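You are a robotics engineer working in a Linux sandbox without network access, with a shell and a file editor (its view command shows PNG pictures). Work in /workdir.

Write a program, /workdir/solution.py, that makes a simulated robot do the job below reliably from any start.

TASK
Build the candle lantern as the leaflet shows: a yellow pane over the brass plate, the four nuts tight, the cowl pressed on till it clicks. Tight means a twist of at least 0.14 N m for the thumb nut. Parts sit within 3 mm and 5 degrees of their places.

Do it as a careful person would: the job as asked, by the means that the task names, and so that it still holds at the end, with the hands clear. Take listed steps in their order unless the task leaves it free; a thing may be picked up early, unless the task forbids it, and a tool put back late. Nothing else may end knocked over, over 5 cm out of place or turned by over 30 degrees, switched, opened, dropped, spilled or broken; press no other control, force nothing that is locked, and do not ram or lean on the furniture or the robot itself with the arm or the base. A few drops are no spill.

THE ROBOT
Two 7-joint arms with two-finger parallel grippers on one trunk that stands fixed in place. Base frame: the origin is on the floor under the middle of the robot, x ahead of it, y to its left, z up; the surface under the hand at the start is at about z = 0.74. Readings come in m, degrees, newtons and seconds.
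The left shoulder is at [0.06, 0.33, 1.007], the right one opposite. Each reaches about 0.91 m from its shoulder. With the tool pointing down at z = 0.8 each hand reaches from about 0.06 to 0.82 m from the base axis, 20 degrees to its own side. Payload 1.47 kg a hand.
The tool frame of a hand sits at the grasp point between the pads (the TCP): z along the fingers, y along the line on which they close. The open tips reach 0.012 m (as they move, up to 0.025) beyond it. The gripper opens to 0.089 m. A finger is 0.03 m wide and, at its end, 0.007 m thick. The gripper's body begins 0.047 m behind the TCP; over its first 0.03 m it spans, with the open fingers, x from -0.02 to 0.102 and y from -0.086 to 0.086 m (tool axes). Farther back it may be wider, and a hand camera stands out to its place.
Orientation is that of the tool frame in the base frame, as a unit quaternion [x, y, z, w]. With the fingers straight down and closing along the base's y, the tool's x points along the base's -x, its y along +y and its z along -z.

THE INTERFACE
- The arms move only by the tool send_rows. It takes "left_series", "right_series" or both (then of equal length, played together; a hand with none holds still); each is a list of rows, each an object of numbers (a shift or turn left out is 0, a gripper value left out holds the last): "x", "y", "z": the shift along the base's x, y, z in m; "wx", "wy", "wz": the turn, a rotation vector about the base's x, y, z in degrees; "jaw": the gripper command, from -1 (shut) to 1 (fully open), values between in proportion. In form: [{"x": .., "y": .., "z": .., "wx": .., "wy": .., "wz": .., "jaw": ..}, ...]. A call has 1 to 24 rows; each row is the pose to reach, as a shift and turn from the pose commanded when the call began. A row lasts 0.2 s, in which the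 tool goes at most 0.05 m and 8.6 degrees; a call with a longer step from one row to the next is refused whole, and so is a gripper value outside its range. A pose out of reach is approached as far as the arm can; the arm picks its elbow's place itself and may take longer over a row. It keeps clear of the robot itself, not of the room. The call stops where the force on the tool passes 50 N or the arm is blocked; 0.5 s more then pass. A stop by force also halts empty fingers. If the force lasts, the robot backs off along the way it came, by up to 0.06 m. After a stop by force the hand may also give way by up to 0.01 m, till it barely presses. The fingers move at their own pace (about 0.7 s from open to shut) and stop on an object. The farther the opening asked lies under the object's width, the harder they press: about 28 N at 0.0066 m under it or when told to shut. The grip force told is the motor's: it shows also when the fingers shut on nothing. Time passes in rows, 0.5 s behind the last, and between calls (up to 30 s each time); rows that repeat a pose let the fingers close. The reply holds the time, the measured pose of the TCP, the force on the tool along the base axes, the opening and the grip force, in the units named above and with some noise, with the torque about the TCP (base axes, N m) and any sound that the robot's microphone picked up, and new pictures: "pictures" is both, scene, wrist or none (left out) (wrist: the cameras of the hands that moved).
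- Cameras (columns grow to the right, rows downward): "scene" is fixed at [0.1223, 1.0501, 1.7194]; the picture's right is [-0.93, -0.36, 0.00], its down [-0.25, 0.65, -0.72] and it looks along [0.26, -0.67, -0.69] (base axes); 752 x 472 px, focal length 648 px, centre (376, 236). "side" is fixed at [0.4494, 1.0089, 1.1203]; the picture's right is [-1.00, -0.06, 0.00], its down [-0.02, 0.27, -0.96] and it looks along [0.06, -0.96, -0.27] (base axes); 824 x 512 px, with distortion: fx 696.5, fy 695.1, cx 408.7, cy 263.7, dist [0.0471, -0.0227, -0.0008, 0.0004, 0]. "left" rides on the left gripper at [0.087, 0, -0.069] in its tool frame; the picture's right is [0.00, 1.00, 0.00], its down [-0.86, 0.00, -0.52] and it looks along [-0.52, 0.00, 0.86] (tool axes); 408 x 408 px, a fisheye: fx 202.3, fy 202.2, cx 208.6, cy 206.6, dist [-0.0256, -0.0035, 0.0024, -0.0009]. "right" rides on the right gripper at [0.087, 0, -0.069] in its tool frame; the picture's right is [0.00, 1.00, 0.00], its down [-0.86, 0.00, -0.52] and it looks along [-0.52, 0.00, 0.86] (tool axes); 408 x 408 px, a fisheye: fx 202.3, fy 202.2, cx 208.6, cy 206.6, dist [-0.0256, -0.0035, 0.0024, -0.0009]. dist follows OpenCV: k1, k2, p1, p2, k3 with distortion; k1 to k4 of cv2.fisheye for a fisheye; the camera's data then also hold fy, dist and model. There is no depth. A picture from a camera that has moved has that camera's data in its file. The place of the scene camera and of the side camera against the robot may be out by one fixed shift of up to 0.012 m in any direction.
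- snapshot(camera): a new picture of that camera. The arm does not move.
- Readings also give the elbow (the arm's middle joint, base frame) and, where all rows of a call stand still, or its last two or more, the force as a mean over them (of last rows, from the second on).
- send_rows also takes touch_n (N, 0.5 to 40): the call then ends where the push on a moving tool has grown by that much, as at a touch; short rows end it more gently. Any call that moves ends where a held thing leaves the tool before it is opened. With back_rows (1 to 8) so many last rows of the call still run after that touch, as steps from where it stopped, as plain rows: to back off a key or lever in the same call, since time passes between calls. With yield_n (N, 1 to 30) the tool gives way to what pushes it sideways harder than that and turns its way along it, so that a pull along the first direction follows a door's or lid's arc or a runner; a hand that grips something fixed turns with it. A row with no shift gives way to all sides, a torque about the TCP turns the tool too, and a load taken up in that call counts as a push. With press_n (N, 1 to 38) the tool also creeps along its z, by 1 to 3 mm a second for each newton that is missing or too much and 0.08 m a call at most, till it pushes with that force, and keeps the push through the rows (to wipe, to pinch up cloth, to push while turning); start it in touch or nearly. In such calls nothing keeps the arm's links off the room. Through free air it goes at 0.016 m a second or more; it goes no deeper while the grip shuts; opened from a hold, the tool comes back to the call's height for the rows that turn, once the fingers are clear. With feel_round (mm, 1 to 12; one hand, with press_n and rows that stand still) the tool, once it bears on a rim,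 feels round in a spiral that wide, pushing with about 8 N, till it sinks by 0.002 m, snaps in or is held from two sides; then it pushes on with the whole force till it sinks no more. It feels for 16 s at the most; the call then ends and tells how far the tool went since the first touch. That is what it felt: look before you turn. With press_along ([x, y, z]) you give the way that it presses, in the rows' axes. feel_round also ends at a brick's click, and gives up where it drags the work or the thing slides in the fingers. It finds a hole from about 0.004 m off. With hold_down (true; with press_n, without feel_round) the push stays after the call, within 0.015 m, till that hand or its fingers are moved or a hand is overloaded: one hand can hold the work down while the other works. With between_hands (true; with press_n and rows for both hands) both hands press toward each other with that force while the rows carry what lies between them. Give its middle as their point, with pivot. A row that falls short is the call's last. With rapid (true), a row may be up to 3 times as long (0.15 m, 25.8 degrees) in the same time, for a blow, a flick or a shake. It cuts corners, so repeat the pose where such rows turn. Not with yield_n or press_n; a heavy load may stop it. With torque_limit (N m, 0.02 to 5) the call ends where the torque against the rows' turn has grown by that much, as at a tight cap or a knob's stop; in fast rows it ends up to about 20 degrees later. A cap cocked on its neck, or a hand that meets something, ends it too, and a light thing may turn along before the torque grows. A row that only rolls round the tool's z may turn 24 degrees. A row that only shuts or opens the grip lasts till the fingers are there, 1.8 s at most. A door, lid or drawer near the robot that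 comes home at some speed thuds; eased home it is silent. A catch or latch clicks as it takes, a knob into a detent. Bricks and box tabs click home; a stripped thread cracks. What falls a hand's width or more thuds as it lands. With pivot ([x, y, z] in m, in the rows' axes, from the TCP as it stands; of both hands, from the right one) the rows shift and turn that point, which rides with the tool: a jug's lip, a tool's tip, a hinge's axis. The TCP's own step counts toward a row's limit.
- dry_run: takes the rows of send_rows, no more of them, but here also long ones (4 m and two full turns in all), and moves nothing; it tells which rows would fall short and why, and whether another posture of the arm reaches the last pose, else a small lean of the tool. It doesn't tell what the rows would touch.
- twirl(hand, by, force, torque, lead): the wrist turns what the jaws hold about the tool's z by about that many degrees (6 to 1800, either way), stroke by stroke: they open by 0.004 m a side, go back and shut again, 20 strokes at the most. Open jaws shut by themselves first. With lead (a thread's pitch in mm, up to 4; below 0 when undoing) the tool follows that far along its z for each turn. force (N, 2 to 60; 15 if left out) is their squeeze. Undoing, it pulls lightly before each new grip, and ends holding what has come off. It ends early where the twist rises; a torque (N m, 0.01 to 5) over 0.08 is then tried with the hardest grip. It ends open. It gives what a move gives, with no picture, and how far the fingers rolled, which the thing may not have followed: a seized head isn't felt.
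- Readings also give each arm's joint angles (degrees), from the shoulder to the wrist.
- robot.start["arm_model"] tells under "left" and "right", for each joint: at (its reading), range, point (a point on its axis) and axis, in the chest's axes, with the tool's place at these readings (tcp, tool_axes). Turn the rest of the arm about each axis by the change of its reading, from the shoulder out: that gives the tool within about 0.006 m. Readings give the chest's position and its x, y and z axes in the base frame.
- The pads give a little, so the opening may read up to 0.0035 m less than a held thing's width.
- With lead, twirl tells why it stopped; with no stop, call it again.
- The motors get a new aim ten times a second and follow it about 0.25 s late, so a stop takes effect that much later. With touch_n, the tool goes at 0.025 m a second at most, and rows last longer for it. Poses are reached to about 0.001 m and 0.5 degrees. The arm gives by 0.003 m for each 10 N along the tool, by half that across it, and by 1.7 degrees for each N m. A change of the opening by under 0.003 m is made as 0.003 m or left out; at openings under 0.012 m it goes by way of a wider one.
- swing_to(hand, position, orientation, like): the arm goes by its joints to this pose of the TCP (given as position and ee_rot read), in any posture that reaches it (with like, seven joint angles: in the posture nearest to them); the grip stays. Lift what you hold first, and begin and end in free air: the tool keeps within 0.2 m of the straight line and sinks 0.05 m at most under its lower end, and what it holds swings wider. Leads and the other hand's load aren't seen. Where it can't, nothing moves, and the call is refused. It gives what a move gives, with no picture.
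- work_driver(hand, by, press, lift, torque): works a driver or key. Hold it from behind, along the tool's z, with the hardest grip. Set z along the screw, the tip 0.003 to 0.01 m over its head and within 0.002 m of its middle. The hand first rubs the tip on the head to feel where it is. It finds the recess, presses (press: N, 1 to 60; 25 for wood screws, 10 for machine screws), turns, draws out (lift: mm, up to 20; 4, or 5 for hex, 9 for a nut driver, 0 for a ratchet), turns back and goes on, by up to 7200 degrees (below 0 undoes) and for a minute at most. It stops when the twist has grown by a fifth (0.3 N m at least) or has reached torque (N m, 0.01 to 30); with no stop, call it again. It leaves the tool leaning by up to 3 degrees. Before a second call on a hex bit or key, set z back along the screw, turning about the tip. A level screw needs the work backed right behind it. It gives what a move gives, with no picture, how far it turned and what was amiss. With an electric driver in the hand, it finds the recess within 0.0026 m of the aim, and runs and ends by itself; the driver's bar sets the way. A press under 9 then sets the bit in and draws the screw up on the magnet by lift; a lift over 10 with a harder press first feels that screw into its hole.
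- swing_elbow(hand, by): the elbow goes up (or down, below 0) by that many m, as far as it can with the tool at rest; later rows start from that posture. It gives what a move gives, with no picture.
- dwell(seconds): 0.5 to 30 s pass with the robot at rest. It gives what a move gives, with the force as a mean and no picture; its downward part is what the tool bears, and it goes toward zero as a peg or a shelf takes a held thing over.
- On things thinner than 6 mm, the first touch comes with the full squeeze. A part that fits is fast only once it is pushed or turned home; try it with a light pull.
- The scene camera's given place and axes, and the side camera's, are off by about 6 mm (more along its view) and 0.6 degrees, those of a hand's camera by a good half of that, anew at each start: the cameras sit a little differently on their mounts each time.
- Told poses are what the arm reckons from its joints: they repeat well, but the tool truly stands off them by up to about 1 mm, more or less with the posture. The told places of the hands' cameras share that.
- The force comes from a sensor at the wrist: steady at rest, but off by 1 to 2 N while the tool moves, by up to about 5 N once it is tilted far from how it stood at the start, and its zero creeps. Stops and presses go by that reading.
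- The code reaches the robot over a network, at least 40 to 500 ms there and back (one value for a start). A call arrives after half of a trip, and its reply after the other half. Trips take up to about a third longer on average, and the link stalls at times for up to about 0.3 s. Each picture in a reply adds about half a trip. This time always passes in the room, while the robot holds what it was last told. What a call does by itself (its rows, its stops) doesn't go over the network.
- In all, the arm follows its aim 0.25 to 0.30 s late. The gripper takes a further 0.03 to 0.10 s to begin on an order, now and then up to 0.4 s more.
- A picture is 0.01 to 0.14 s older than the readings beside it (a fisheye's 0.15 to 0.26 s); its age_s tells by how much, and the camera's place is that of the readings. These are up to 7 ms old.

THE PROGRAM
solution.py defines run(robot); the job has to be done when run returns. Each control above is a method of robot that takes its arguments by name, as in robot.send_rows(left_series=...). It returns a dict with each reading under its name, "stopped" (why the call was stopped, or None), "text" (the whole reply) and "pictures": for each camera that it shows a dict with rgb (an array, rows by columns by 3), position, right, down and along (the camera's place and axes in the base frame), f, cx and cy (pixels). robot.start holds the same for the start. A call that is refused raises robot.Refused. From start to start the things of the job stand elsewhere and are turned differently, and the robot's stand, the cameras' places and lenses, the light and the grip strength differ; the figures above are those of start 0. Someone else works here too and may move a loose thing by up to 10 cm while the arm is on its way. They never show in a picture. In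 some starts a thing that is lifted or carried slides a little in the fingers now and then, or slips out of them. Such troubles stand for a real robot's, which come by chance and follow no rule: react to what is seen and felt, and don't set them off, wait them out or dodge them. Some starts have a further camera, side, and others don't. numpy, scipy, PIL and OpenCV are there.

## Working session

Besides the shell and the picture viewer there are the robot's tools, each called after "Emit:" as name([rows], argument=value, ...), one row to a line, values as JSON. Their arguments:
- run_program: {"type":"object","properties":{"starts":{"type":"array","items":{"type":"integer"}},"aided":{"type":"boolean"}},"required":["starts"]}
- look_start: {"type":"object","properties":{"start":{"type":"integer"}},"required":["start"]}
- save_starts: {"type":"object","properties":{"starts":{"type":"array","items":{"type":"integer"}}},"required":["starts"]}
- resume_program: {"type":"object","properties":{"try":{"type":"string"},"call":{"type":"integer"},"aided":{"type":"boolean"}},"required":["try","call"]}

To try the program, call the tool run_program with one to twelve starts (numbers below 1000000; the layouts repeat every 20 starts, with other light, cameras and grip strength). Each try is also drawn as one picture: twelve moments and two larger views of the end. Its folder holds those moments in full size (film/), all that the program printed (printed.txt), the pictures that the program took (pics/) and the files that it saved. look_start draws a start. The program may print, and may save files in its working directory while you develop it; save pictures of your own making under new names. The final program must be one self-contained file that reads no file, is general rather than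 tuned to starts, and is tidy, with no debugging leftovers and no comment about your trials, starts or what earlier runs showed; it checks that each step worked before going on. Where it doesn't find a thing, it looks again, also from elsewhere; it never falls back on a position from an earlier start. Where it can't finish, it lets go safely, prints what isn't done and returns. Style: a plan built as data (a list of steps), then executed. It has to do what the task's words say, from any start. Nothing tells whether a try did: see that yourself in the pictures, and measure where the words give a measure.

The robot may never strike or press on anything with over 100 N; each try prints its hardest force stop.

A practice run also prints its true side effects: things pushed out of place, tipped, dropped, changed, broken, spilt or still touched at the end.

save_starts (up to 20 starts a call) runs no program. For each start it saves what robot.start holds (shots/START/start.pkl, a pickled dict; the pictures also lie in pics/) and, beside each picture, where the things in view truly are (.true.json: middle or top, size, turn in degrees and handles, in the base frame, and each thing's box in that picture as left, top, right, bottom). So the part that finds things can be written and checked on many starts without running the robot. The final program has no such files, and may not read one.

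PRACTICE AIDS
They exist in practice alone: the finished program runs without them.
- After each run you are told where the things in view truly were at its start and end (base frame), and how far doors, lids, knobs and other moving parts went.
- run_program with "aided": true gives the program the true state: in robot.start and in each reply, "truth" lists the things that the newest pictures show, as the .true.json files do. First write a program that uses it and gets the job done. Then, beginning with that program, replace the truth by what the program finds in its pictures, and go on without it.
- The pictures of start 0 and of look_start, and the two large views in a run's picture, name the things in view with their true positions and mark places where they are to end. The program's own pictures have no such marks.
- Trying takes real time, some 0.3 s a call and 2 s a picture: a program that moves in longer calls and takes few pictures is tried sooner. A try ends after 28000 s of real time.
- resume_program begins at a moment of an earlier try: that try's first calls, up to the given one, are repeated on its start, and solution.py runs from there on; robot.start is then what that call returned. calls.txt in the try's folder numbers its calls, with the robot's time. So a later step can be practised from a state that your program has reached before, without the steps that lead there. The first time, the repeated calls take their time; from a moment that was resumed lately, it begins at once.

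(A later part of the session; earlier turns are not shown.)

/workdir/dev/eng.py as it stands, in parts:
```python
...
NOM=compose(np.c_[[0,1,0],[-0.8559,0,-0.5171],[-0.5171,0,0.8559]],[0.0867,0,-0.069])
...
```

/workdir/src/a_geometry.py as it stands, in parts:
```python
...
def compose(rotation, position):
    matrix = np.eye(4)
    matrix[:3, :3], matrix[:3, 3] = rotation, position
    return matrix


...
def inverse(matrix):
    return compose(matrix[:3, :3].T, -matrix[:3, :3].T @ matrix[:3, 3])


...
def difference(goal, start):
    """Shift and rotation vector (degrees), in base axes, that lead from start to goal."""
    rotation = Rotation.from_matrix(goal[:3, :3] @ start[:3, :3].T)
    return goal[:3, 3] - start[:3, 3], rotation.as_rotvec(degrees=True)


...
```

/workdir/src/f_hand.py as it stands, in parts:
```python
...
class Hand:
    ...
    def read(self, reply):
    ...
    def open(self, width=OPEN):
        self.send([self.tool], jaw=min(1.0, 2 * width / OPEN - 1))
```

Emit:
run_program(starts=[1,3,8,10,14,17])

```text
start 1: the program ran to its end; ended at 27 s after 14 calls; force stops 0; side effects: none; picture: runs/006_start1/film.png
truly, at the start (base frame, m): lantern base middle [0.718, 0.059, 0.802], turned -64.0 degrees; candle dish middle [0.495, 0.025, 0.748], turned 112.0 degrees; stub candle middle [0.672, -0.319, 0.762], turned -106.0 degrees; grooved post middle [0.472, 0.363, 0.795], turned -79.0 degrees; yellow pane middle [0.604, 0.236, 0.791], turned -103.0 degrees; grooved post middle [0.482, 0.314, 0.795], turned 101.0 degrees; teal pane middle [0.638, 0.227, 0.791], turned -103.0 degrees; grooved post middle [0.492, 0.265, 0.795], turned 11.0 degrees; yellow pane middle [0.706, 0.211, 0.791], turned -103.0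 degrees; grooved post middle [0.502, 0.216, 0.795], turned -79.0 degrees; teal pane middle [0.672, 0.219, 0.791], turned -103.0 degrees; top frame middle [0.665, -0.138, 0.745], turned -67.0 degrees; copper hood middle [0.487, -0.335, 0.765], turned -110.0 degrees; thumb nut middle [0.474, -0.204, 0.747], turned -60.0 degrees; thumb nut middle [0.534, -0.122, 0.747], turned 23.0 degrees; thumb nut middle [0.428, 0.153, 0.747], turned -54.0 degrees
truly, at the end (base frame, m): lantern base middle [0.718, 0.059, 0.802], turned -64.0 degrees; candle dish middle [0.495, 0.025, 0.748], turned 112.0 degrees; stub candle middle [0.672, -0.319, 0.762], turned -106.0 degrees; grooved post middle [0.472, 0.363, 0.795], turned -79.0 degrees; yellow pane middle [0.604, 0.236, 0.791], turned -103.0 degrees; grooved post middle [0.482, 0.314, 0.795], turned 101.0 degrees; teal pane middle [0.638, 0.227, 0.791], turned -103.0 degrees; grooved post middle [0.492, 0.265, 0.795], turned 11.0 degrees; yellow pane middle [0.706, 0.211, 0.791], turned -103.0 degrees; grooved post middle [0.502, 0.216, 0.795], turned -79.0 degrees; teal pane middle [0.672, 0.219, 0.791], turned -103.0 degrees; top frame middle [0.665, -0.138, 0.745], turned -67.0 degrees; copper hood middle [0.487, -0.335, 0.765], turned -110.0 degrees; thumb nut middle [0.474, -0.204, 0.747], turned -60.0 degrees; thumb nut middle [0.534, -0.122, 0.747], turned 23.0 degrees; thumb nut middle [0.428, 0.153, 0.747], turned -54.0 degrees
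left [79.2, -21.2, -61.2, 120.7, -19.6, 70.8, -153.6] [ 87.56   0.26 -68.88]
right [112.3, -37.9, -87.8, 105.9, -38.8, 78.8, -146.0] [ 86.56   0.53 -69.37]
left [-18.9, -23.3, 0.9, 134.3, 0.4, 68.7, 111.8] 112.17545943363399 0.36810405323926776
right [42.2, -1.3, -2.3, 113.0, -0.2, 68.3, -120.1] -120.208819152111 0.4600306057316151
left [-18.9, -23.3, 0.9, 134.3, 0.4, 68.7, 111.8] 112 [ 87.06  -0.26 -69.04]
right [42.2, -1.3, -2.3, 113.0, -0.2, 68.3, -120.1] -120 [ 86.59   0.52 -69.09]
left [0.4, -2.8, 3.4, 114.7, -0.1, 68.1, 23.6] 23 [ 86.1   -0.39 -68.94]
right [29.0, 5.3, -12.3, 105.4, 1.3, 69.5, -23.5] -23 [ 87.33   0.04 -69.58]
left [19.5, -13.3, 7.5, 125.3, 2.1, 67.8, -83.9] -82 [ 86.73   0.57 -68.87]
right [7.0, -22.4, -12.7, 133.0, -5.6, 69.0, 87.2] 82 [ 85.75  -0.14 -69.44]

start 3: the program ran to its end; ended at 27 s after 14 calls; force stops 0; side effects: none; picture: runs/006_start3/film.png
truly, at the start (base frame, m): lantern base middle [0.595, 0.031, 0.802], turned 121.0 degrees; candle dish middle [0.368, -0.044, 0.748], turned 125.0 degrees; stub candle middle [0.431, -0.122, 0.762], turned -28.0 degrees; grooved post middle [0.366, 0.27, 0.795], turned -76.0 degrees; yellow pane middle [0.482, 0.219, 0.791], turned -101.0 degrees; grooved post middle [0.379, 0.221, 0.795], turned 104.0 degrees; teal pane middle [0.516, 0.212, 0.791], turned -101.0 degrees; grooved post middle [0.391, 0.173, 0.795], turned 14.0 degrees; yellow pane middle [0.585, 0.198, 0.791], turned -101.0 degrees; grooved post middle [0.403, 0.124, 0.795], turned -76.0 degrees; teal pane middle [0.55, 0.205, 0.791], turned -101.0 degrees; top frame middle [0.55, -0.235, 0.745], turned -78.0 degrees; copper hood middle [0.345, -0.371, 0.765], turned -43.0 degrees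; thumb nut middle [0.327, 0.023, 0.747], turned 42.0 degrees; thumb nut middle [0.366, -0.242, 0.747], turned -111.0 degrees; thumb nut middle [0.597, -0.108, 0.747], turned 150.0 degrees
truly, at the end (base frame, m): lantern base middle [0.595, 0.031, 0.802], turned 121.0 degrees; candle dish middle [0.368, -0.044, 0.748], turned 125.0 degrees; stub candle middle [0.431, -0.122, 0.762], turned -28.0 degrees; grooved post middle [0.366, 0.27, 0.795], turned -76.0 degrees; yellow pane middle [0.482, 0.219, 0.791], turned -101.0 degrees; grooved post middle [0.379, 0.221, 0.795], turned 104.0 degrees; teal pane middle [0.516, 0.212, 0.791], turned -101.0 degrees; grooved post middle [0.391, 0.173, 0.795], turned 14.0 degrees; yellow pane middle [0.585, 0.198, 0.791], turned -101.0 degrees; grooved post middle [0.403, 0.124, 0.795], turned -76.0 degrees; teal pane middle [0.55, 0.205, 0.791], turned -101.0 degrees; top frame middle [0.55, -0.235, 0.745], turned -78.0 degrees; copper hood middle [0.345, -0.371, 0.765], turned -43.0 degrees; thumb nut middle [0.327, 0.023, 0.747], turned 42.0 degrees; thumb nut middle [0.366, -0.242, 0.747], turned -111.0 degrees; thumb nut middle [0.597, -0.108, 0.747], turned 150.0 degrees
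left [53.0, -28.6, -17.6, 122.1, -8.3, 85.4, -142.0] [ 87.06  -0.81 -68.87]
right [83.4, -17.7, -51.3, 120.6, -14.5, 71.3, -141.8] [ 87.2   0.5 -69.4]
left [-20.8, -22.9, 2.5, 133.9, 1.2, 69.1, 110.9] 111.9849353998365 0.370135743217711
right [41.5, -1.3, -1.7, 112.9, -0.1, 68.5, -120.3] -120.2964187341135 0.4607221114631895
left [-20.8, -22.9, 2.5, 133.9, 1.2, 69.1, 110.9] 112 [ 86.79  -0.82 -68.69]
right [41.5, -1.3, -1.7, 112.9, -0.1, 68.5, -120.3] -120 [ 87.72  -0.02 -69.14]
left [-1.5, -2.8, 5.0, 114.6, 0.6, 68.2, 23.3] 24 [ 85.87   0.3  -68.88]
right [28.6, 5.3, -11.6, 105.2, 1.1, 69.6, -23.2] -23 [ 86.23  -0.75 -69.73]
left [17.8, -13.3, 9.1, 125.3, 2.5, 67.9, -84.4] -82 [ 87.51   0.06 -69.27]
right [6.6, -22.2, -12.8, 132.8, -5.1, 69.3, 86.6] 82 [ 85.7    0.34 -69.65]

start 8: the program ran to its end; ended at 27 s after 14 calls; force stops 0; side effects: none; picture: runs/006_start8/film.png
truly, at the start (base frame, m): lantern base middle [0.456, 0.02, 0.802], turned -171.0 degrees; candle dish middle [0.513, -0.145, 0.748], turned -105.0 degrees; stub candle middle [0.701, -0.377, 0.762], turned 90.0 degrees; grooved post middle [0.327, 0.216, 0.795], turned -93.0 degrees; yellow pane middle [0.573, 0.15, 0.791], turned -81.0 degrees; grooved post middle [0.325, 0.166, 0.795], turned 87.0 degrees; teal pane middle [0.607, 0.156, 0.791], turned -81.0 degrees; grooved post middle [0.323, 0.116, 0.795], turned -3.0 degrees; yellow pane middle [0.676, 0.167, 0.791], turned -81.0 degrees; grooved post middle [0.321, 0.066, 0.795], turned -93.0 degrees; teal pane middle [0.642, 0.161, 0.791], turned -81.0 degrees; top frame middle [0.631, -0.197, 0.745], turned -79.0 degrees; copper hood middle [0.562, -0.362, 0.765], turned 62.0 degrees; thumb nut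 middle [0.329, -0.041, 0.747], turned -61.0 degrees; thumb nut middle [0.363, -0.396, 0.747], turned 76.0 degrees; thumb nut middle [0.467, -0.304, 0.747], turned 59.0 degrees
truly, at the end (base frame, m): lantern base middle [0.456, 0.02, 0.802], turned -171.0 degrees; candle dish middle [0.513, -0.145, 0.748], turned -105.0 degrees; stub candle middle [0.701, -0.377, 0.762], turned 90.0 degrees; grooved post middle [0.327, 0.216, 0.795], turned -93.0 degrees; yellow pane middle [0.573, 0.15, 0.791], turned -81.0 degrees; grooved post middle [0.325, 0.166, 0.795], turned 87.0 degrees; teal pane middle [0.607, 0.156, 0.791], turned -81.0 degrees; grooved post middle [0.323, 0.116, 0.795], turned -3.0 degrees; yellow pane middle [0.676, 0.167, 0.791], turned -81.0 degrees; grooved post middle [0.321, 0.066, 0.795], turned -93.0 degrees; teal pane middle [0.642, 0.161, 0.791], turned -81.0 degrees; top frame middle [0.631, -0.197, 0.745], turned -79.0 degrees; copper hood middle [0.562, -0.362, 0.765], turned 62.0 degrees; thumb nut middle [0.329, -0.041, 0.747], turned -61.0 degrees; thumb nut middle [0.363, -0.396, 0.747], turned 76.0 degrees; thumb nut middle [0.467, -0.304, 0.747], turned 59.0 degrees
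left [20.1, 1.1, 6.4, 111.2, -0.1, 67.8, -153.4] [ 87.04   0.67 -68.93]
right [76.9, -18.4, -63.1, 119.1, -17.4, 70.3, -158.9] [ 86.1   0.5 -69.3]
left [-21.7, -23.1, 3.4, 134.0, 1.4, 69.0, 110.8] 112.0125859153917 0.3698013978665926
right [43.5, -1.3, -3.6, 113.0, -0.1, 68.3, -120.2] -120.25259582040138 0.45999041219629405
left [-21.7, -23.1, 3.4, 134.0, 1.4, 69.0, 110.8] 112 [ 87.43   0.3  -68.76]
right [43.5, -1.3, -3.6, 113.0, -0.1, 68.3, -120.2] -120 [ 86.41   0.44 -69.16]
left [-2.3, -2.6, 6.0, 114.4, 0.1, 68.5, 23.7] 24 [ 86.84  -0.57 -68.71]
right [30.1, 5.3, -13.5, 105.3, 1.6, 69.6, -23.5] -22 [ 87.57  -0.31 -69.  ]
left [17.0, -13.2, 10.0, 125.0, 2.2, 68.0, -84.2] -82 [ 86.2    0.37 -68.53]
right [7.9, -22.5, -13.8, 133.0, -5.6, 69.1, 87.0] 82 [ 86.47  -0.79 -69.02]

start 10: the program ran to its end; ended at 23 s after 14 calls; force stops 0; side effects: none; picture: runs/006_start10/film.png
truly, at the start (base frame, m): lantern base middle [0.66, 0.191, 0.802], turned -163.0 degrees; candle dish middle [0.474, 0.222, 0.748], turned -92.0 degrees; stub candle middle [0.499, -0.085, 0.762], turned -5.0 degrees; grooved post middle [0.38, 0.53, 0.795], turned -74.0 degrees; yellow pane middle [0.524, 0.37, 0.791], turned -96.0 degrees; grooved post middle [0.394, 0.482, 0.795], turned 106.0 degrees; teal pane middle [0.559, 0.366, 0.791], turned -96.0 degrees; grooved post middle [0.408, 0.434, 0.795], turned 16.0 degrees; yellow pane middle [0.628, 0.358, 0.791], turned -96.0 degrees; grooved post middle [0.422, 0.386, 0.795], turned -74.0 degrees; teal pane middle [0.594, 0.362, 0.791], turned -96.0 degrees; top frame middle [0.655, -0.183, 0.745], turned 145.0 degrees; copper hood middle [0.611, -0.039, 0.765], turned -11.0 degrees; thumb nut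 middle [0.515, 0.023, 0.747], turned 72.0 degrees; thumb nut middle [0.469, 0.099, 0.747], turned -46.0 degrees; thumb nut middle [0.609, 0.067, 0.747], turned -35.0 degrees
truly, at the end (base frame, m): lantern base middle [0.66, 0.191, 0.802], turned -163.0 degrees; candle dish middle [0.474, 0.222, 0.748], turned -92.0 degrees; stub candle middle [0.499, -0.085, 0.762], turned -5.0 degrees; grooved post middle [0.38, 0.53, 0.795], turned -74.0 degrees; yellow pane middle [0.524, 0.37, 0.791], turned -96.0 degrees; grooved post middle [0.394, 0.482, 0.795], turned 106.0 degrees; teal pane middle [0.559, 0.366, 0.791], turned -96.0 degrees; grooved post middle [0.408, 0.434, 0.795], turned 16.0 degrees; yellow pane middle [0.628, 0.358, 0.791], turned -96.0 degrees; grooved post middle [0.422, 0.386, 0.795], turned -74.0 degrees; teal pane middle [0.594, 0.362, 0.791], turned -96.0 degrees; top frame middle [0.655, -0.183, 0.745], turned 145.0 degrees; copper hood middle [0.611, -0.039, 0.765], turned -11.0 degrees; thumb nut middle [0.515, 0.023, 0.747], turned 72.0 degrees; thumb nut middle [0.469, 0.099, 0.747], turned -46.0 degrees; thumb nut middle [0.609, 0.067, 0.747], turned -35.0 degrees
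left [-51.0, -27.9, 34.3, 123.2, 15.5, 80.8, 157.8] [ 86.8    0.55 -68.9 ]
right [45.5, -15.1, -7.4, 116.1, -2.0, 78.9, -141.3] [ 86.1   0.  -69.3]
left [-20.4, -23.0, 2.1, 134.0, 0.8, 69.0, 111.2] 111.94132474578498 0.37001378862794765
right [44.7, -1.4, -4.9, 113.0, -0.1, 68.3, -120.1] -120.0222700178499 0.45996264833254324
left [-20.4, -23.0, 2.1, 134.0, 0.8, 69.0, 111.2] 112 [ 87.46   0.14 -68.92]
right [44.7, -1.4, -4.9, 113.0, -0.1, 68.3, -120.1] -120 [ 86.12   0.63 -69.2 ]
left [-0.9, -2.6, 4.7, 114.2, 0.1, 68.7, 23.6] 24 [ 86.75  -1.06 -69.08]
right [31.3, 5.6, -14.6, 105.0, 1.5, 69.6, -23.9] -23 [ 87.6   -0.21 -69.14]
left [18.3, -13.0, 8.8, 124.9, 2.2, 68.3, -83.8] -82 [ 85.45   0.31 -68.97]
right [8.9, -22.6, -14.7, 133.1, -5.8, 68.9, 87.3] 82 [ 86.48  -0.38 -69.27]

start 14: the program ran to its end; ended at 27 s after 14 calls; force stops 0; side effects: none; picture: runs/006_start14/film.png
truly, at the start (base frame, m): lantern base middle [0.564, -0.039, 0.802], turned -92.0 degrees; candle dish middle [0.396, 0.042, 0.748], turned -162.0 degrees; stub candle middle [0.314, -0.379, 0.762], turned -117.0 degrees; grooved post middle [0.239, 0.343, 0.795], turned -79.0 degrees; yellow pane middle [0.473, 0.228, 0.791], turned -128.0 degrees; grooved post middle [0.249, 0.294, 0.795], turned 101.0 degrees; teal pane middle [0.501, 0.206, 0.791], turned -128.0 degrees; grooved post middle [0.258, 0.245, 0.795], turned 11.0 degrees; yellow pane middle [0.556, 0.163, 0.791], turned -128.0 degrees; grooved post middle [0.268, 0.196, 0.795], turned -79.0 degrees; teal pane middle [0.528, 0.185, 0.791], turned -128.0 degrees; top frame middle [0.36, -0.12, 0.745], turned -91.0 degrees; copper hood middle [0.472, -0.303, 0.765], turned 19.0 degrees;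 thumb nut middle [0.238, -0.416, 0.747], turned -95.0 degrees; thumb nut middle [0.235, -0.053, 0.747], turned -9.0 degrees; thumb nut middle [0.396, 0.137, 0.747], turned 27.0 degrees
truly, at the end (base frame, m): lantern base middle [0.564, -0.039, 0.802], turned -92.0 degrees; candle dish middle [0.396, 0.042, 0.748], turned -162.0 degrees; stub candle middle [0.314, -0.379, 0.762], turned -117.0 degrees; grooved post middle [0.239, 0.343, 0.795], turned -79.0 degrees; yellow pane middle [0.473, 0.228, 0.791], turned -128.0 degrees; grooved post middle [0.249, 0.294, 0.795], turned 101.0 degrees; teal pane middle [0.501, 0.206, 0.791], turned -128.0 degrees; grooved post middle [0.258, 0.245, 0.795], turned 11.0 degrees; yellow pane middle [0.556, 0.163, 0.791], turned -128.0 degrees; grooved post middle [0.268, 0.196, 0.795], turned -79.0 degrees; teal pane middle [0.528, 0.185, 0.791], turned -128.0 degrees; top frame middle [0.36, -0.12, 0.745], turned -91.0 degrees; copper hood middle [0.472, -0.303, 0.765], turned 19.0 degrees; thumb nut middle [0.238, -0.416, 0.747], turned -95.0 degrees; thumb nut middle [0.235, -0.053, 0.747], turned -9.0 degrees; thumb nut middle [0.396, 0.137, 0.747], turned 27.0 degrees
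left [15.0, -1.0, 3.0, 114.5, 0.1, 66.5, -162.0] [ 87.    0.6 -68.9]
right [-63.4, 32.0, 88.1, 105.8, -33.2, 75.6, -146.5] [ 86.4   0.3 -69.2]
left [-21.1, -23.1, 2.8, 134.1, 1.2, 68.9, 111.0] 112.0480817343402 0.3693495933461361
right [25.7, -1.2, 13.9, 112.8, 0.4, 68.5, -120.7] -120.30270388075695 0.4606409306933865
left [-21.1, -23.1, 2.8, 134.1, 1.2, 68.9, 111.0] 112 [ 87.24   0.06 -68.99]
right [25.7, -1.2, 13.9, 112.8, 0.4, 68.5, -120.7] -120 [ 86.42   0.64 -69.29]
left [-1.7, -2.6, 5.5, 114.4, -0.1, 68.4, 24.0] 24 [ 86.93  -0.74 -68.64]
right [14.5, 5.3, 2.9, 105.1, -0.2, 69.8, -22.3] -23 [ 87.33  -0.29 -69.17]
left [17.7, -13.4, 9.3, 125.4, 2.2, 67.8, -83.9] -82 [ 86.14   0.56 -69.23]
right [-5.7, -21.7, -1.9, 132.9, -0.8, 68.9, 82.8] 82 [ 86.07  -0.42 -69.32]

start 17: the program ran to its end; ended at 28 s after 14 calls; force stops 0; side effects: none; picture: runs/006_start17/film.png
truly, at the start (base frame, m): lantern base middle [0.362, 0.24, 0.802], turned -71.0 degrees; candle dish middle [0.344, 0.106, 0.748], turned 38.0 degrees; stub candle middle [0.403, -0.024, 0.762], turned 94.0 degrees; grooved post middle [0.376, 0.536, 0.795], turned -84.0 degrees; yellow pane middle [0.473, 0.44, 0.791], turned -120.0 degrees; grooved post middle [0.381, 0.486, 0.795], turned 96.0 degrees; teal pane middle [0.503, 0.423, 0.791], turned -120.0 degrees; grooved post middle [0.387, 0.437, 0.795], turned 6.0 degrees; yellow pane middle [0.564, 0.388, 0.791], turned -120.0 degrees; grooved post middle [0.392, 0.387, 0.795], turned -84.0 degrees; teal pane middle [0.533, 0.405, 0.791], turned -120.0 degrees; top frame middle [0.562, 0.008, 0.745], turned 171.0 degrees; copper hood middle [0.568, 0.238, 0.765], turned -83.0 degrees; thumb nut middle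 [0.348, -0.165, 0.747], turned -96.0 degrees; thumb nut middle [0.381, -0.084, 0.747], turned 161.0 degrees; thumb nut middle [0.454, 0.065, 0.747], turned -70.0 degrees
truly, at the end (base frame, m): lantern base middle [0.362, 0.24, 0.802], turned -71.0 degrees; candle dish middle [0.344, 0.106, 0.748], turned 38.0 degrees; stub candle middle [0.403, -0.024, 0.762], turned 94.0 degrees; grooved post middle [0.376, 0.536, 0.795], turned -84.0 degrees; yellow pane middle [0.473, 0.44, 0.791], turned -120.0 degrees; grooved post middle [0.381, 0.486, 0.795], turned 96.0 degrees; teal pane middle [0.503, 0.423, 0.791], turned -120.0 degrees; grooved post middle [0.387, 0.437, 0.795], turned 6.0 degrees; yellow pane middle [0.564, 0.388, 0.791], turned -120.0 degrees; grooved post middle [0.392, 0.387, 0.795], turned -84.0 degrees; teal pane middle [0.533, 0.405, 0.791], turned -120.0 degrees; top frame middle [0.562, 0.008, 0.745], turned 171.0 degrees; copper hood middle [0.568, 0.238, 0.765], turned -83.0 degrees; thumb nut middle [0.348, -0.165, 0.747], turned -96.0 degrees; thumb nut middle [0.381, -0.084, 0.747], turned 161.0 degrees; thumb nut middle [0.454, 0.065, 0.747], turned -70.0 degrees
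left [-31.0, -22.0, 16.0, 126.2, 6.2, 75.2, 162.4] [ 86.4    0.64 -68.8 ]
right [39.3, 14.4, 4.8, 88.2, -1.2, 77.5, -135.8] [ 86.14  -0.1  -69.43]
left [-20.2, -22.9, 2.0, 133.9, 0.9, 69.1, 111.3] 112.08835598759174 0.37005336080297885
right [37.2, -1.3, 2.7, 112.9, 0.0, 68.4, -120.2] -120.14914887120028 0.4606485218618061
left [-20.2, -22.9, 2.0, 133.9, 0.9, 69.1, 111.3] 112 [ 86.84   0.89 -69.09]
right [37.2, -1.3, 2.7, 112.9, 0.0, 68.4, -120.2] -120 [ 86.27   0.15 -68.88]
left [-0.9, -2.7, 4.5, 114.5, 0.3, 68.4, 23.3] 24 [ 86.82  -0.77 -68.92]
right [24.6, 5.4, -7.6, 105.0, 0.6, 69.9, -23.1] -23 [ 87.41   0.24 -69.42]
left [18.4, -13.2, 8.7, 125.2, 2.2, 68.0, -83.9] -82 [ 85.95   0.02 -69.29]
right [6.9, -22.3, -12.7, 132.8, -5.4, 69.1, 87.2] 82 [ 87.44  -0.24 -68.97]
```

```bash
cd /workdir; cat > dev/t4.py <<'E'
exec(open('dev/eng.py').read())
for s in (1,3,8,10):
    L=pickle.load(open(f'runs/006_start{s}/log.pkl','rb')); last=None; out={'left':[],'right':[]}
    for k,kw,r in L:
        if k!='snapshot': last=r
        for h in ('left','right'):
            if h in r['pictures']:
                p=r['pictures'][h]; C=compose(Rotation.from_matrix(np.c_[p['right'],p['down'],p['along']]).as_matrix(),p['position']); T=C@inverse(NOM)
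                out[h].append(np.r_[(T[:3,3]-last[h+'_position'])*1000, difference(T,compose(Rotation.from_quat(last[h+'_ee_rot']).as_matrix(),0))[1]])
    for h in out: print(s,h,*[o.round(2) for o in out[h]])
E
python3 dev/t4.py
```

```text
1 left [-0.99  0.28 -0.28 -0.02  0.1   0.02] [-0.5   0.11 -0.02 -0.08  0.08 -0.01] [-0.57  0.19 -0.21 -0.13 -0.06 -0.02] [-0.6   0.05 -0.28 -0.05  0.15  0.03]
1 right [-0.01  0.57  0.19 -0.05  0.12  0.07] [ 0.15  0.54 -0.1  -0.1   0.09  0.02] [-0.14  0.63  0.09 -0.09  0.05 -0.  ] [-0.21  0.5   0.25 -0.17  0.02  0.05]
3 left [-0.5  -0.59 -0.3   0.12  0.11  0.05] [-0.6  -0.21 -0.48  0.17  0.03  0.01] [-0.47 -0.73 -0.29  0.08  0.11  0.08] [-0.59 -0.79  0.1   0.17  0.03  0.07]
3 right [-0.57  0.58  0.32  0.08  0.05 -0.01] [-1.    0.43  0.06  0.09  0.02  0.07] [-0.84  0.55  0.45  0.04  0.02  0.05] [-0.73  0.63  0.47  0.11  0.02 -0.09]
8 left [-0.22  0.53  0.08 -0.02 -0.1  -0.08] [-0.27  0.47  0.02  0.04 -0.06 -0.01] [-0.23  0.68 -0.13  0.06 -0.06 -0.06] [ 0.    0.66 -0.31  0.06 -0.1  -0.03]
8 right [ 0.68  0.43  0.4   0.01 -0.07 -0.05] [ 0.47  0.22  0.27 -0.06 -0.11  0.01] [ 0.57  0.7   0.21  0.03 -0.04 -0.05] [ 0.65  0.21  0.12  0.01 -0.04 -0.03]
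10 left [-0.07  0.61 -0.05  0.02 -0.03  0.03] [-0.31  0.69 -0.03  0.05 -0.08  0.04] [-0.32  0.94  0.14  0.03 -0.07  0.11] [ 0.08  1.34  0.02  0.05  0.04 -0.1 ]
10 right [ 0.66  0.13  0.38  0.05 -0.05  0.05] [ 0.87  0.5   0.28  0.08 -0.02  0.12] [ 0.79  0.4   0.33  0.02 -0.05  0.01] [ 0.44  0.38  0.46 -0.01 -0.    0.02]
```

```bash
cd /workdir && ls -la . src dev runs && cat src/a_geometry.py src/b_shapes.py
```

```text
.:
total 60
drwxr-xr-x  8 agent agent  4096 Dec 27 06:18 .
drwxr-xr-x 22 root  root   4096 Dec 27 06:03 ..
drwxr-xr-x  2 agent agent  4096 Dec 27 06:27 dev
drwxr-xr-x  2 agent agent  4096 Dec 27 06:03 pics
drwxr-xr-x 12 agent agent  4096 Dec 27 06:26 runs
drwxr-xr-x 22 agent agent  4096 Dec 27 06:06 shots
-rw-r--r--  1 agent agent 27270 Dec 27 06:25 solution.py
drwxr-xr-x  2 agent agent  4096 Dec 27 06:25 src
drwxr-xr-x  3 agent agent  4096 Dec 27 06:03 start0

dev:
total 18960
drwxr-xr-x 2 agent agent    4096 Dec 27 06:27 .
drwxr-xr-x 8 agent agent    4096 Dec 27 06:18 ..
-rw-r--r-- 1 agent agent 2002321 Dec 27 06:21 a.png
-rw-r--r-- 1 agent agent 2169784 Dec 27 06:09 b.png
-rw-r--r-- 1 agent agent 1742885 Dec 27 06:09 c.png
-rw-r--r-- 1 agent agent    2784 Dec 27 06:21 dim.py
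-rw-r--r-- 1 agent agent    1500 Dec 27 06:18 eng.py
-rw-r--r-- 1 agent agent    1515 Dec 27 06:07 explib.py
-rw-r--r-- 1 agent agent     652 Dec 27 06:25 harness.py
-rw-r--r-- 1 agent agent     573 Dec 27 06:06 lay.py
-rw-r--r-- 1 agent agent     683 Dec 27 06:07 lay2.py
-rw-r--r-- 1 agent agent 3032577 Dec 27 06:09 leaf.png
-rw-r--r-- 1 agent agent    2889 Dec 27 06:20 parts0.py
-rw-r--r-- 1 agent agent 2062717 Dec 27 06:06 sc0.png
-rw-r--r-- 1 agent agent 2226228 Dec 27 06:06 sc1.png
-rw-r--r-- 1 agent agent 1997064 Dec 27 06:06 sc2.png
-rw-r--r-- 1 agent agent 2000954 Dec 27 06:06 sc3.png
-rw-r--r-- 1 agent agent 2106326 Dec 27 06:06 sc4.png
-rw-r--r-- 1 agent agent    1196 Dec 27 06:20 t1.py
-rw-r--r-- 1 agent agent    4893 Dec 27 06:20 t2.py
-rw-r--r-- 1 agent agent     768 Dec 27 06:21 t3.py
-rw-r--r-- 1 agent agent     638 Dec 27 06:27 t4.py

runs:
total 48
drwxr-xr-x 12 agent agent 4096 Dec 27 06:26 .
drwxr-xr-x  8 agent agent 4096 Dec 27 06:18 ..
drwxr-xr-x  4 agent agent 4096 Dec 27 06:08 002_start0
drwxr-xr-x  4 agent agent 4096 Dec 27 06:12 003_start0
drwxr-xr-x  4 agent agent 4096 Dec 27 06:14 004_start0
drwxr-xr-x  4 agent agent 4096 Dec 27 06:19 005_start0
drwxr-xr-x  4 agent agent 4096 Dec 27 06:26 006_start1
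drwxr-xr-x  4 agent agent 4096 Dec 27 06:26 006_start10
drwxr-xr-x  4 agent agent 4096 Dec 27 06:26 006_start14
drwxr-xr-x  4 agent agent 4096 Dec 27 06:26 006_start17
drwxr-xr-x  4 agent agent 4096 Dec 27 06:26 006_start3
drwxr-xr-x  4 agent agent 4096 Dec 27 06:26 006_start8

src:
total 40
drwxr-xr-x 2 agent agent  4096 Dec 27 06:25 .
drwxr-xr-x 8 agent agent  4096 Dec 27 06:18 ..
-rw-r--r-- 1 agent agent  2631 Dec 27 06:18 a_geometry.py
-rw-r--r-- 1 agent agent  5093 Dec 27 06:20 b_shapes.py
-rw-r--r-- 1 agent agent 10100 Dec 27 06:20 d_vision.py
-rw-r--r-- 1 agent agent  5145 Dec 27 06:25 f_hand.py
import itertools
import math
from dataclasses import dataclass, field

import cv2
import numpy as np
from scipy import ndimage
from scipy.spatial.transform import Rotation

# ---------------------------------------------------------------------------
# Poses: 4 x 4 matrices, lengths in metres, angles in degrees
# ---------------------------------------------------------------------------

MM = 0.001
UP = np.array([0.0, 0.0, 1.0])
FLIP = np.diag([-1.0, 1.0, -1.0, 1.0])


def pose(x=0.0, y=0.0, z=0.0, yaw=0.0):
    c, s = math.cos(math.radians(yaw)), math.sin(math.radians(yaw))
    return np.array([[c, -s, 0, x], [s, c, 0, y], [0, 0, 1, z], [0, 0, 0, 1.0]])


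def downward(x, y, z, yaw):
    """A tool pose with the fingers straight down; at yaw 0 the camera is on the robot's side."""
    return pose(x, y, z, yaw) @ FLIP


def compose(rotation, position):
    matrix = np.eye(4)
    matrix[:3, :3], matrix[:3, 3] = rotation, position
    return matrix


def turn(vector):
    """The pose that only turns, by a rotation vector in degrees."""
    return compose(Rotation.from_rotvec(vector, degrees=True).as_matrix(), 0.0)


def inverse(matrix):
    return compose(matrix[:3, :3].T, -matrix[:3, :3].T @ matrix[:3, 3])


def apply(matrix, points):
    return np.asarray(points) @ matrix[:3, :3].T + matrix[:3, 3]


def shifted(matrix, x=0.0, y=0.0, z=0.0):
    return pose(x, y, z) @ matrix


def at_height(matrix, z):
    return shifted(matrix, z=z - matrix[2, 3])


def yaw_of(matrix):
    return math.degrees(math.atan2(-matrix[0, 1], matrix[1, 1]))


def tilt_of(matrix):
    return math.degrees(math.acos(min(1.0, max(-1.0, matrix[2, 2]))))


def wrap(angle, period=360.0):
    return (angle + period / 2) % period - period / 2


def difference(goal, start):
    """Shift and rotation vector (degrees), in base axes, that lead from start to goal."""
    rotation = Rotation.from_matrix(goal[:3, :3] @ start[:3, :3].T)
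    return goal[:3, 3] - start[:3, 3], rotation.as_rotvec(degrees=True)


def nudged(matrix, step):
    """The pose after a step (shift, rotation vector in radians) along its own axes."""
    return matrix @ compose(Rotation.from_rotvec(step[3:]).as_matrix(), step[:3])


def offset_from(reference, matrix):
    """The inverse of nudged."""
    local = inverse(reference) @ matrix
    return np.r_[local[:3, 3], Rotation.from_matrix(local[:3, :3]).as_rotvec()]


def unit(vectors):
    return vectors / np.maximum(np.linalg.norm(vectors, axis=-1, keepdims=True), 1e-12)


def apart(a, b):
    """The distance between two poses, seen from above."""
    return float(np.linalg.norm(a[:2, 3] - b[:2, 3]))


# ---------------------------------------------------------------------------
# Shapes: convex solids (for hiding and clearance) and the edges that a camera sees
# ---------------------------------------------------------------------------

TABLE, WOOD, BRASS, TIN, WAX, COPPER, BLACK, YELLOW, TEAL, HOLE, PALE, THREAD, ROBOT = range(13)


def rectangle(half_x, half_y, x=0.0, y=0.0):
    return np.array([[x + half_x, y + half_y], [x - half_x, y + half_y],
                     [x - half_x, y - half_y], [x + half_x, y - half_y]])


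def polygon(radius, x=0.0, y=0.0, sides=20):
    angles = np.arange(sides) * 2 * np.pi / sides
    return np.c_[x + radius * np.cos(angles), y + radius * np.sin(angles)]


class Shape:
    """A rigid thing in its own frame, whose origin is the middle of its foot."""

    def __init__(self):
        self.solids, self.lines, self.rings, self.drums = [], [], [], []

    def solid(self, material, low, z0, z1, high=None, smooth=False):
        """A convex solid between the outline low at z0 and the outline high at z1."""
        a = np.c_[low, np.full(len(low), z0)]
        b = np.c_[low if high is None else high, np.full(len(low), z1)]
        sides = unit(np.cross(np.roll(a, -1, 0) - a, b - a))
        normals = np.vstack([UP, -UP, sides])
        offsets = np.r_[z1, -z0, (sides * a).sum(1)]
        faces = np.round((normals + 1) * 2) @ [1, 5, 25]
        if smooth:
            faces[2:] = 125
        corners = np.vstack([a, b])
        middle = corners.mean(0)
        radius = np.linalg.norm(corners - middle, axis=1).max()
        self.solids.append((material, normals, offsets, faces, middle, radius, corners))
        return self

    def outline(self, points, z):
        loop = np.c_[points, np.full(len(points), z)]
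        self.lines += list(zip(loop, np.roll(loop, -1, 0)))
        return self

    def cage(self, low, z0, z1, high=None):
        high = low if high is None else high
        self.lines += [(np.r_[a, z0], np.r_[b, z1]) for a, b in zip(low, high)]
        return self.outline(low, z0).outline(high, z1)

    def block(self, material, low, z0, z1, high=None):
        return self.solid(material, low, z0, z1, high).cage(low, z0, z1, high)

    def ring(self, radius, z, x=0.0, y=0.0):
        self.rings.append((x, y, z, radius))
        return self

    def drum(self, material, radius, z0, z1, x=0.0, y=0.0, rims=True):
        self.solid(material, polygon(radius, x, y, 24 if radius > 5 * MM else 10), z0, z1, smooth=True)
        self.drums.append((x, y, z0, z1, radius))
        return self.ring(radius, z0, x, y).ring(radius, z1, x, y) if rims else self

    def corners(self):
        return np.vstack([solid[6] for solid in self.solids])

    def edge_points(self, eye, step):
        """Points along all edges, and their directions, for a camera at eye."""
        lines = list(self.lines)
        for x, y, z0, z1, radius in self.drums:
            distance = math.hypot(eye[0] - x, eye[1] - y)
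            if distance > 1.2 * radius:
                for sign in (1, -1):
                    angle = math.atan2(eye[1] - y, eye[0] - x) + sign * math.acos(radius / distance)
                    foot = [x + radius * math.cos(angle), y + radius * math.sin(angle)]
                    lines.append((np.r_[foot, z0], np.r_[foot, z1]))
        points, directions = [], []
        for a, b in lines:
            count = max(1, round(math.dist(a, b) / step))
            points.append(a + np.outer((np.arange(count) + 0.5) / count, b - a))
            directions.append(np.tile(unit(b - a), (count, 1)))
        for x, y, z, radius in self.rings:
            count = max(12, round(2 * math.pi * radius / step))
            spokes = np.c_[polygon(1.0, sides=count), np.zeros(count)]
            points.append([x, y, z] + radius * spokes)
            directions.append(np.cross(UP, spokes))
        return np.vstack(points), np.vstack(directions)


def cast(scene, eye, rays):
    """Distance, material and face of what each ray meets first; scene lists (shape, pose)."""
    depth = np.full(len(rays), np.inf)
    material = np.full(len(rays), TABLE)
    face = np.zeros(len(rays))
    for shape, place in scene:
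        origin, local = apply(inverse(place), eye), rays @ place[:3, :3]
        for kind, normals, offsets, faces, middle, radius, _ in shape.solids:
            to_middle = middle - origin
            along = local @ to_middle
            near = np.flatnonzero((to_middle @ to_middle - along ** 2 < radius ** 2) & (along > -radius))
            if not len(near):
                continue
            slope = local[near] @ normals.T
            slope[np.abs(slope) < 1e-9] = 1e-9
            reach = (offsets - normals @ origin) / slope
            entries = np.where(slope < 0, reach, -np.inf)
            entry = entries.max(1)
            hit = (entry < np.where(slope > 0, reach, np.inf).min(1)) & (entry > 0) & (entry < depth[near])
            index = near[hit]
            depth[index], material[index], face[index] = entry[hit], kind, faces[entries[hit].argmax(1)]
    return depth, material, face
```

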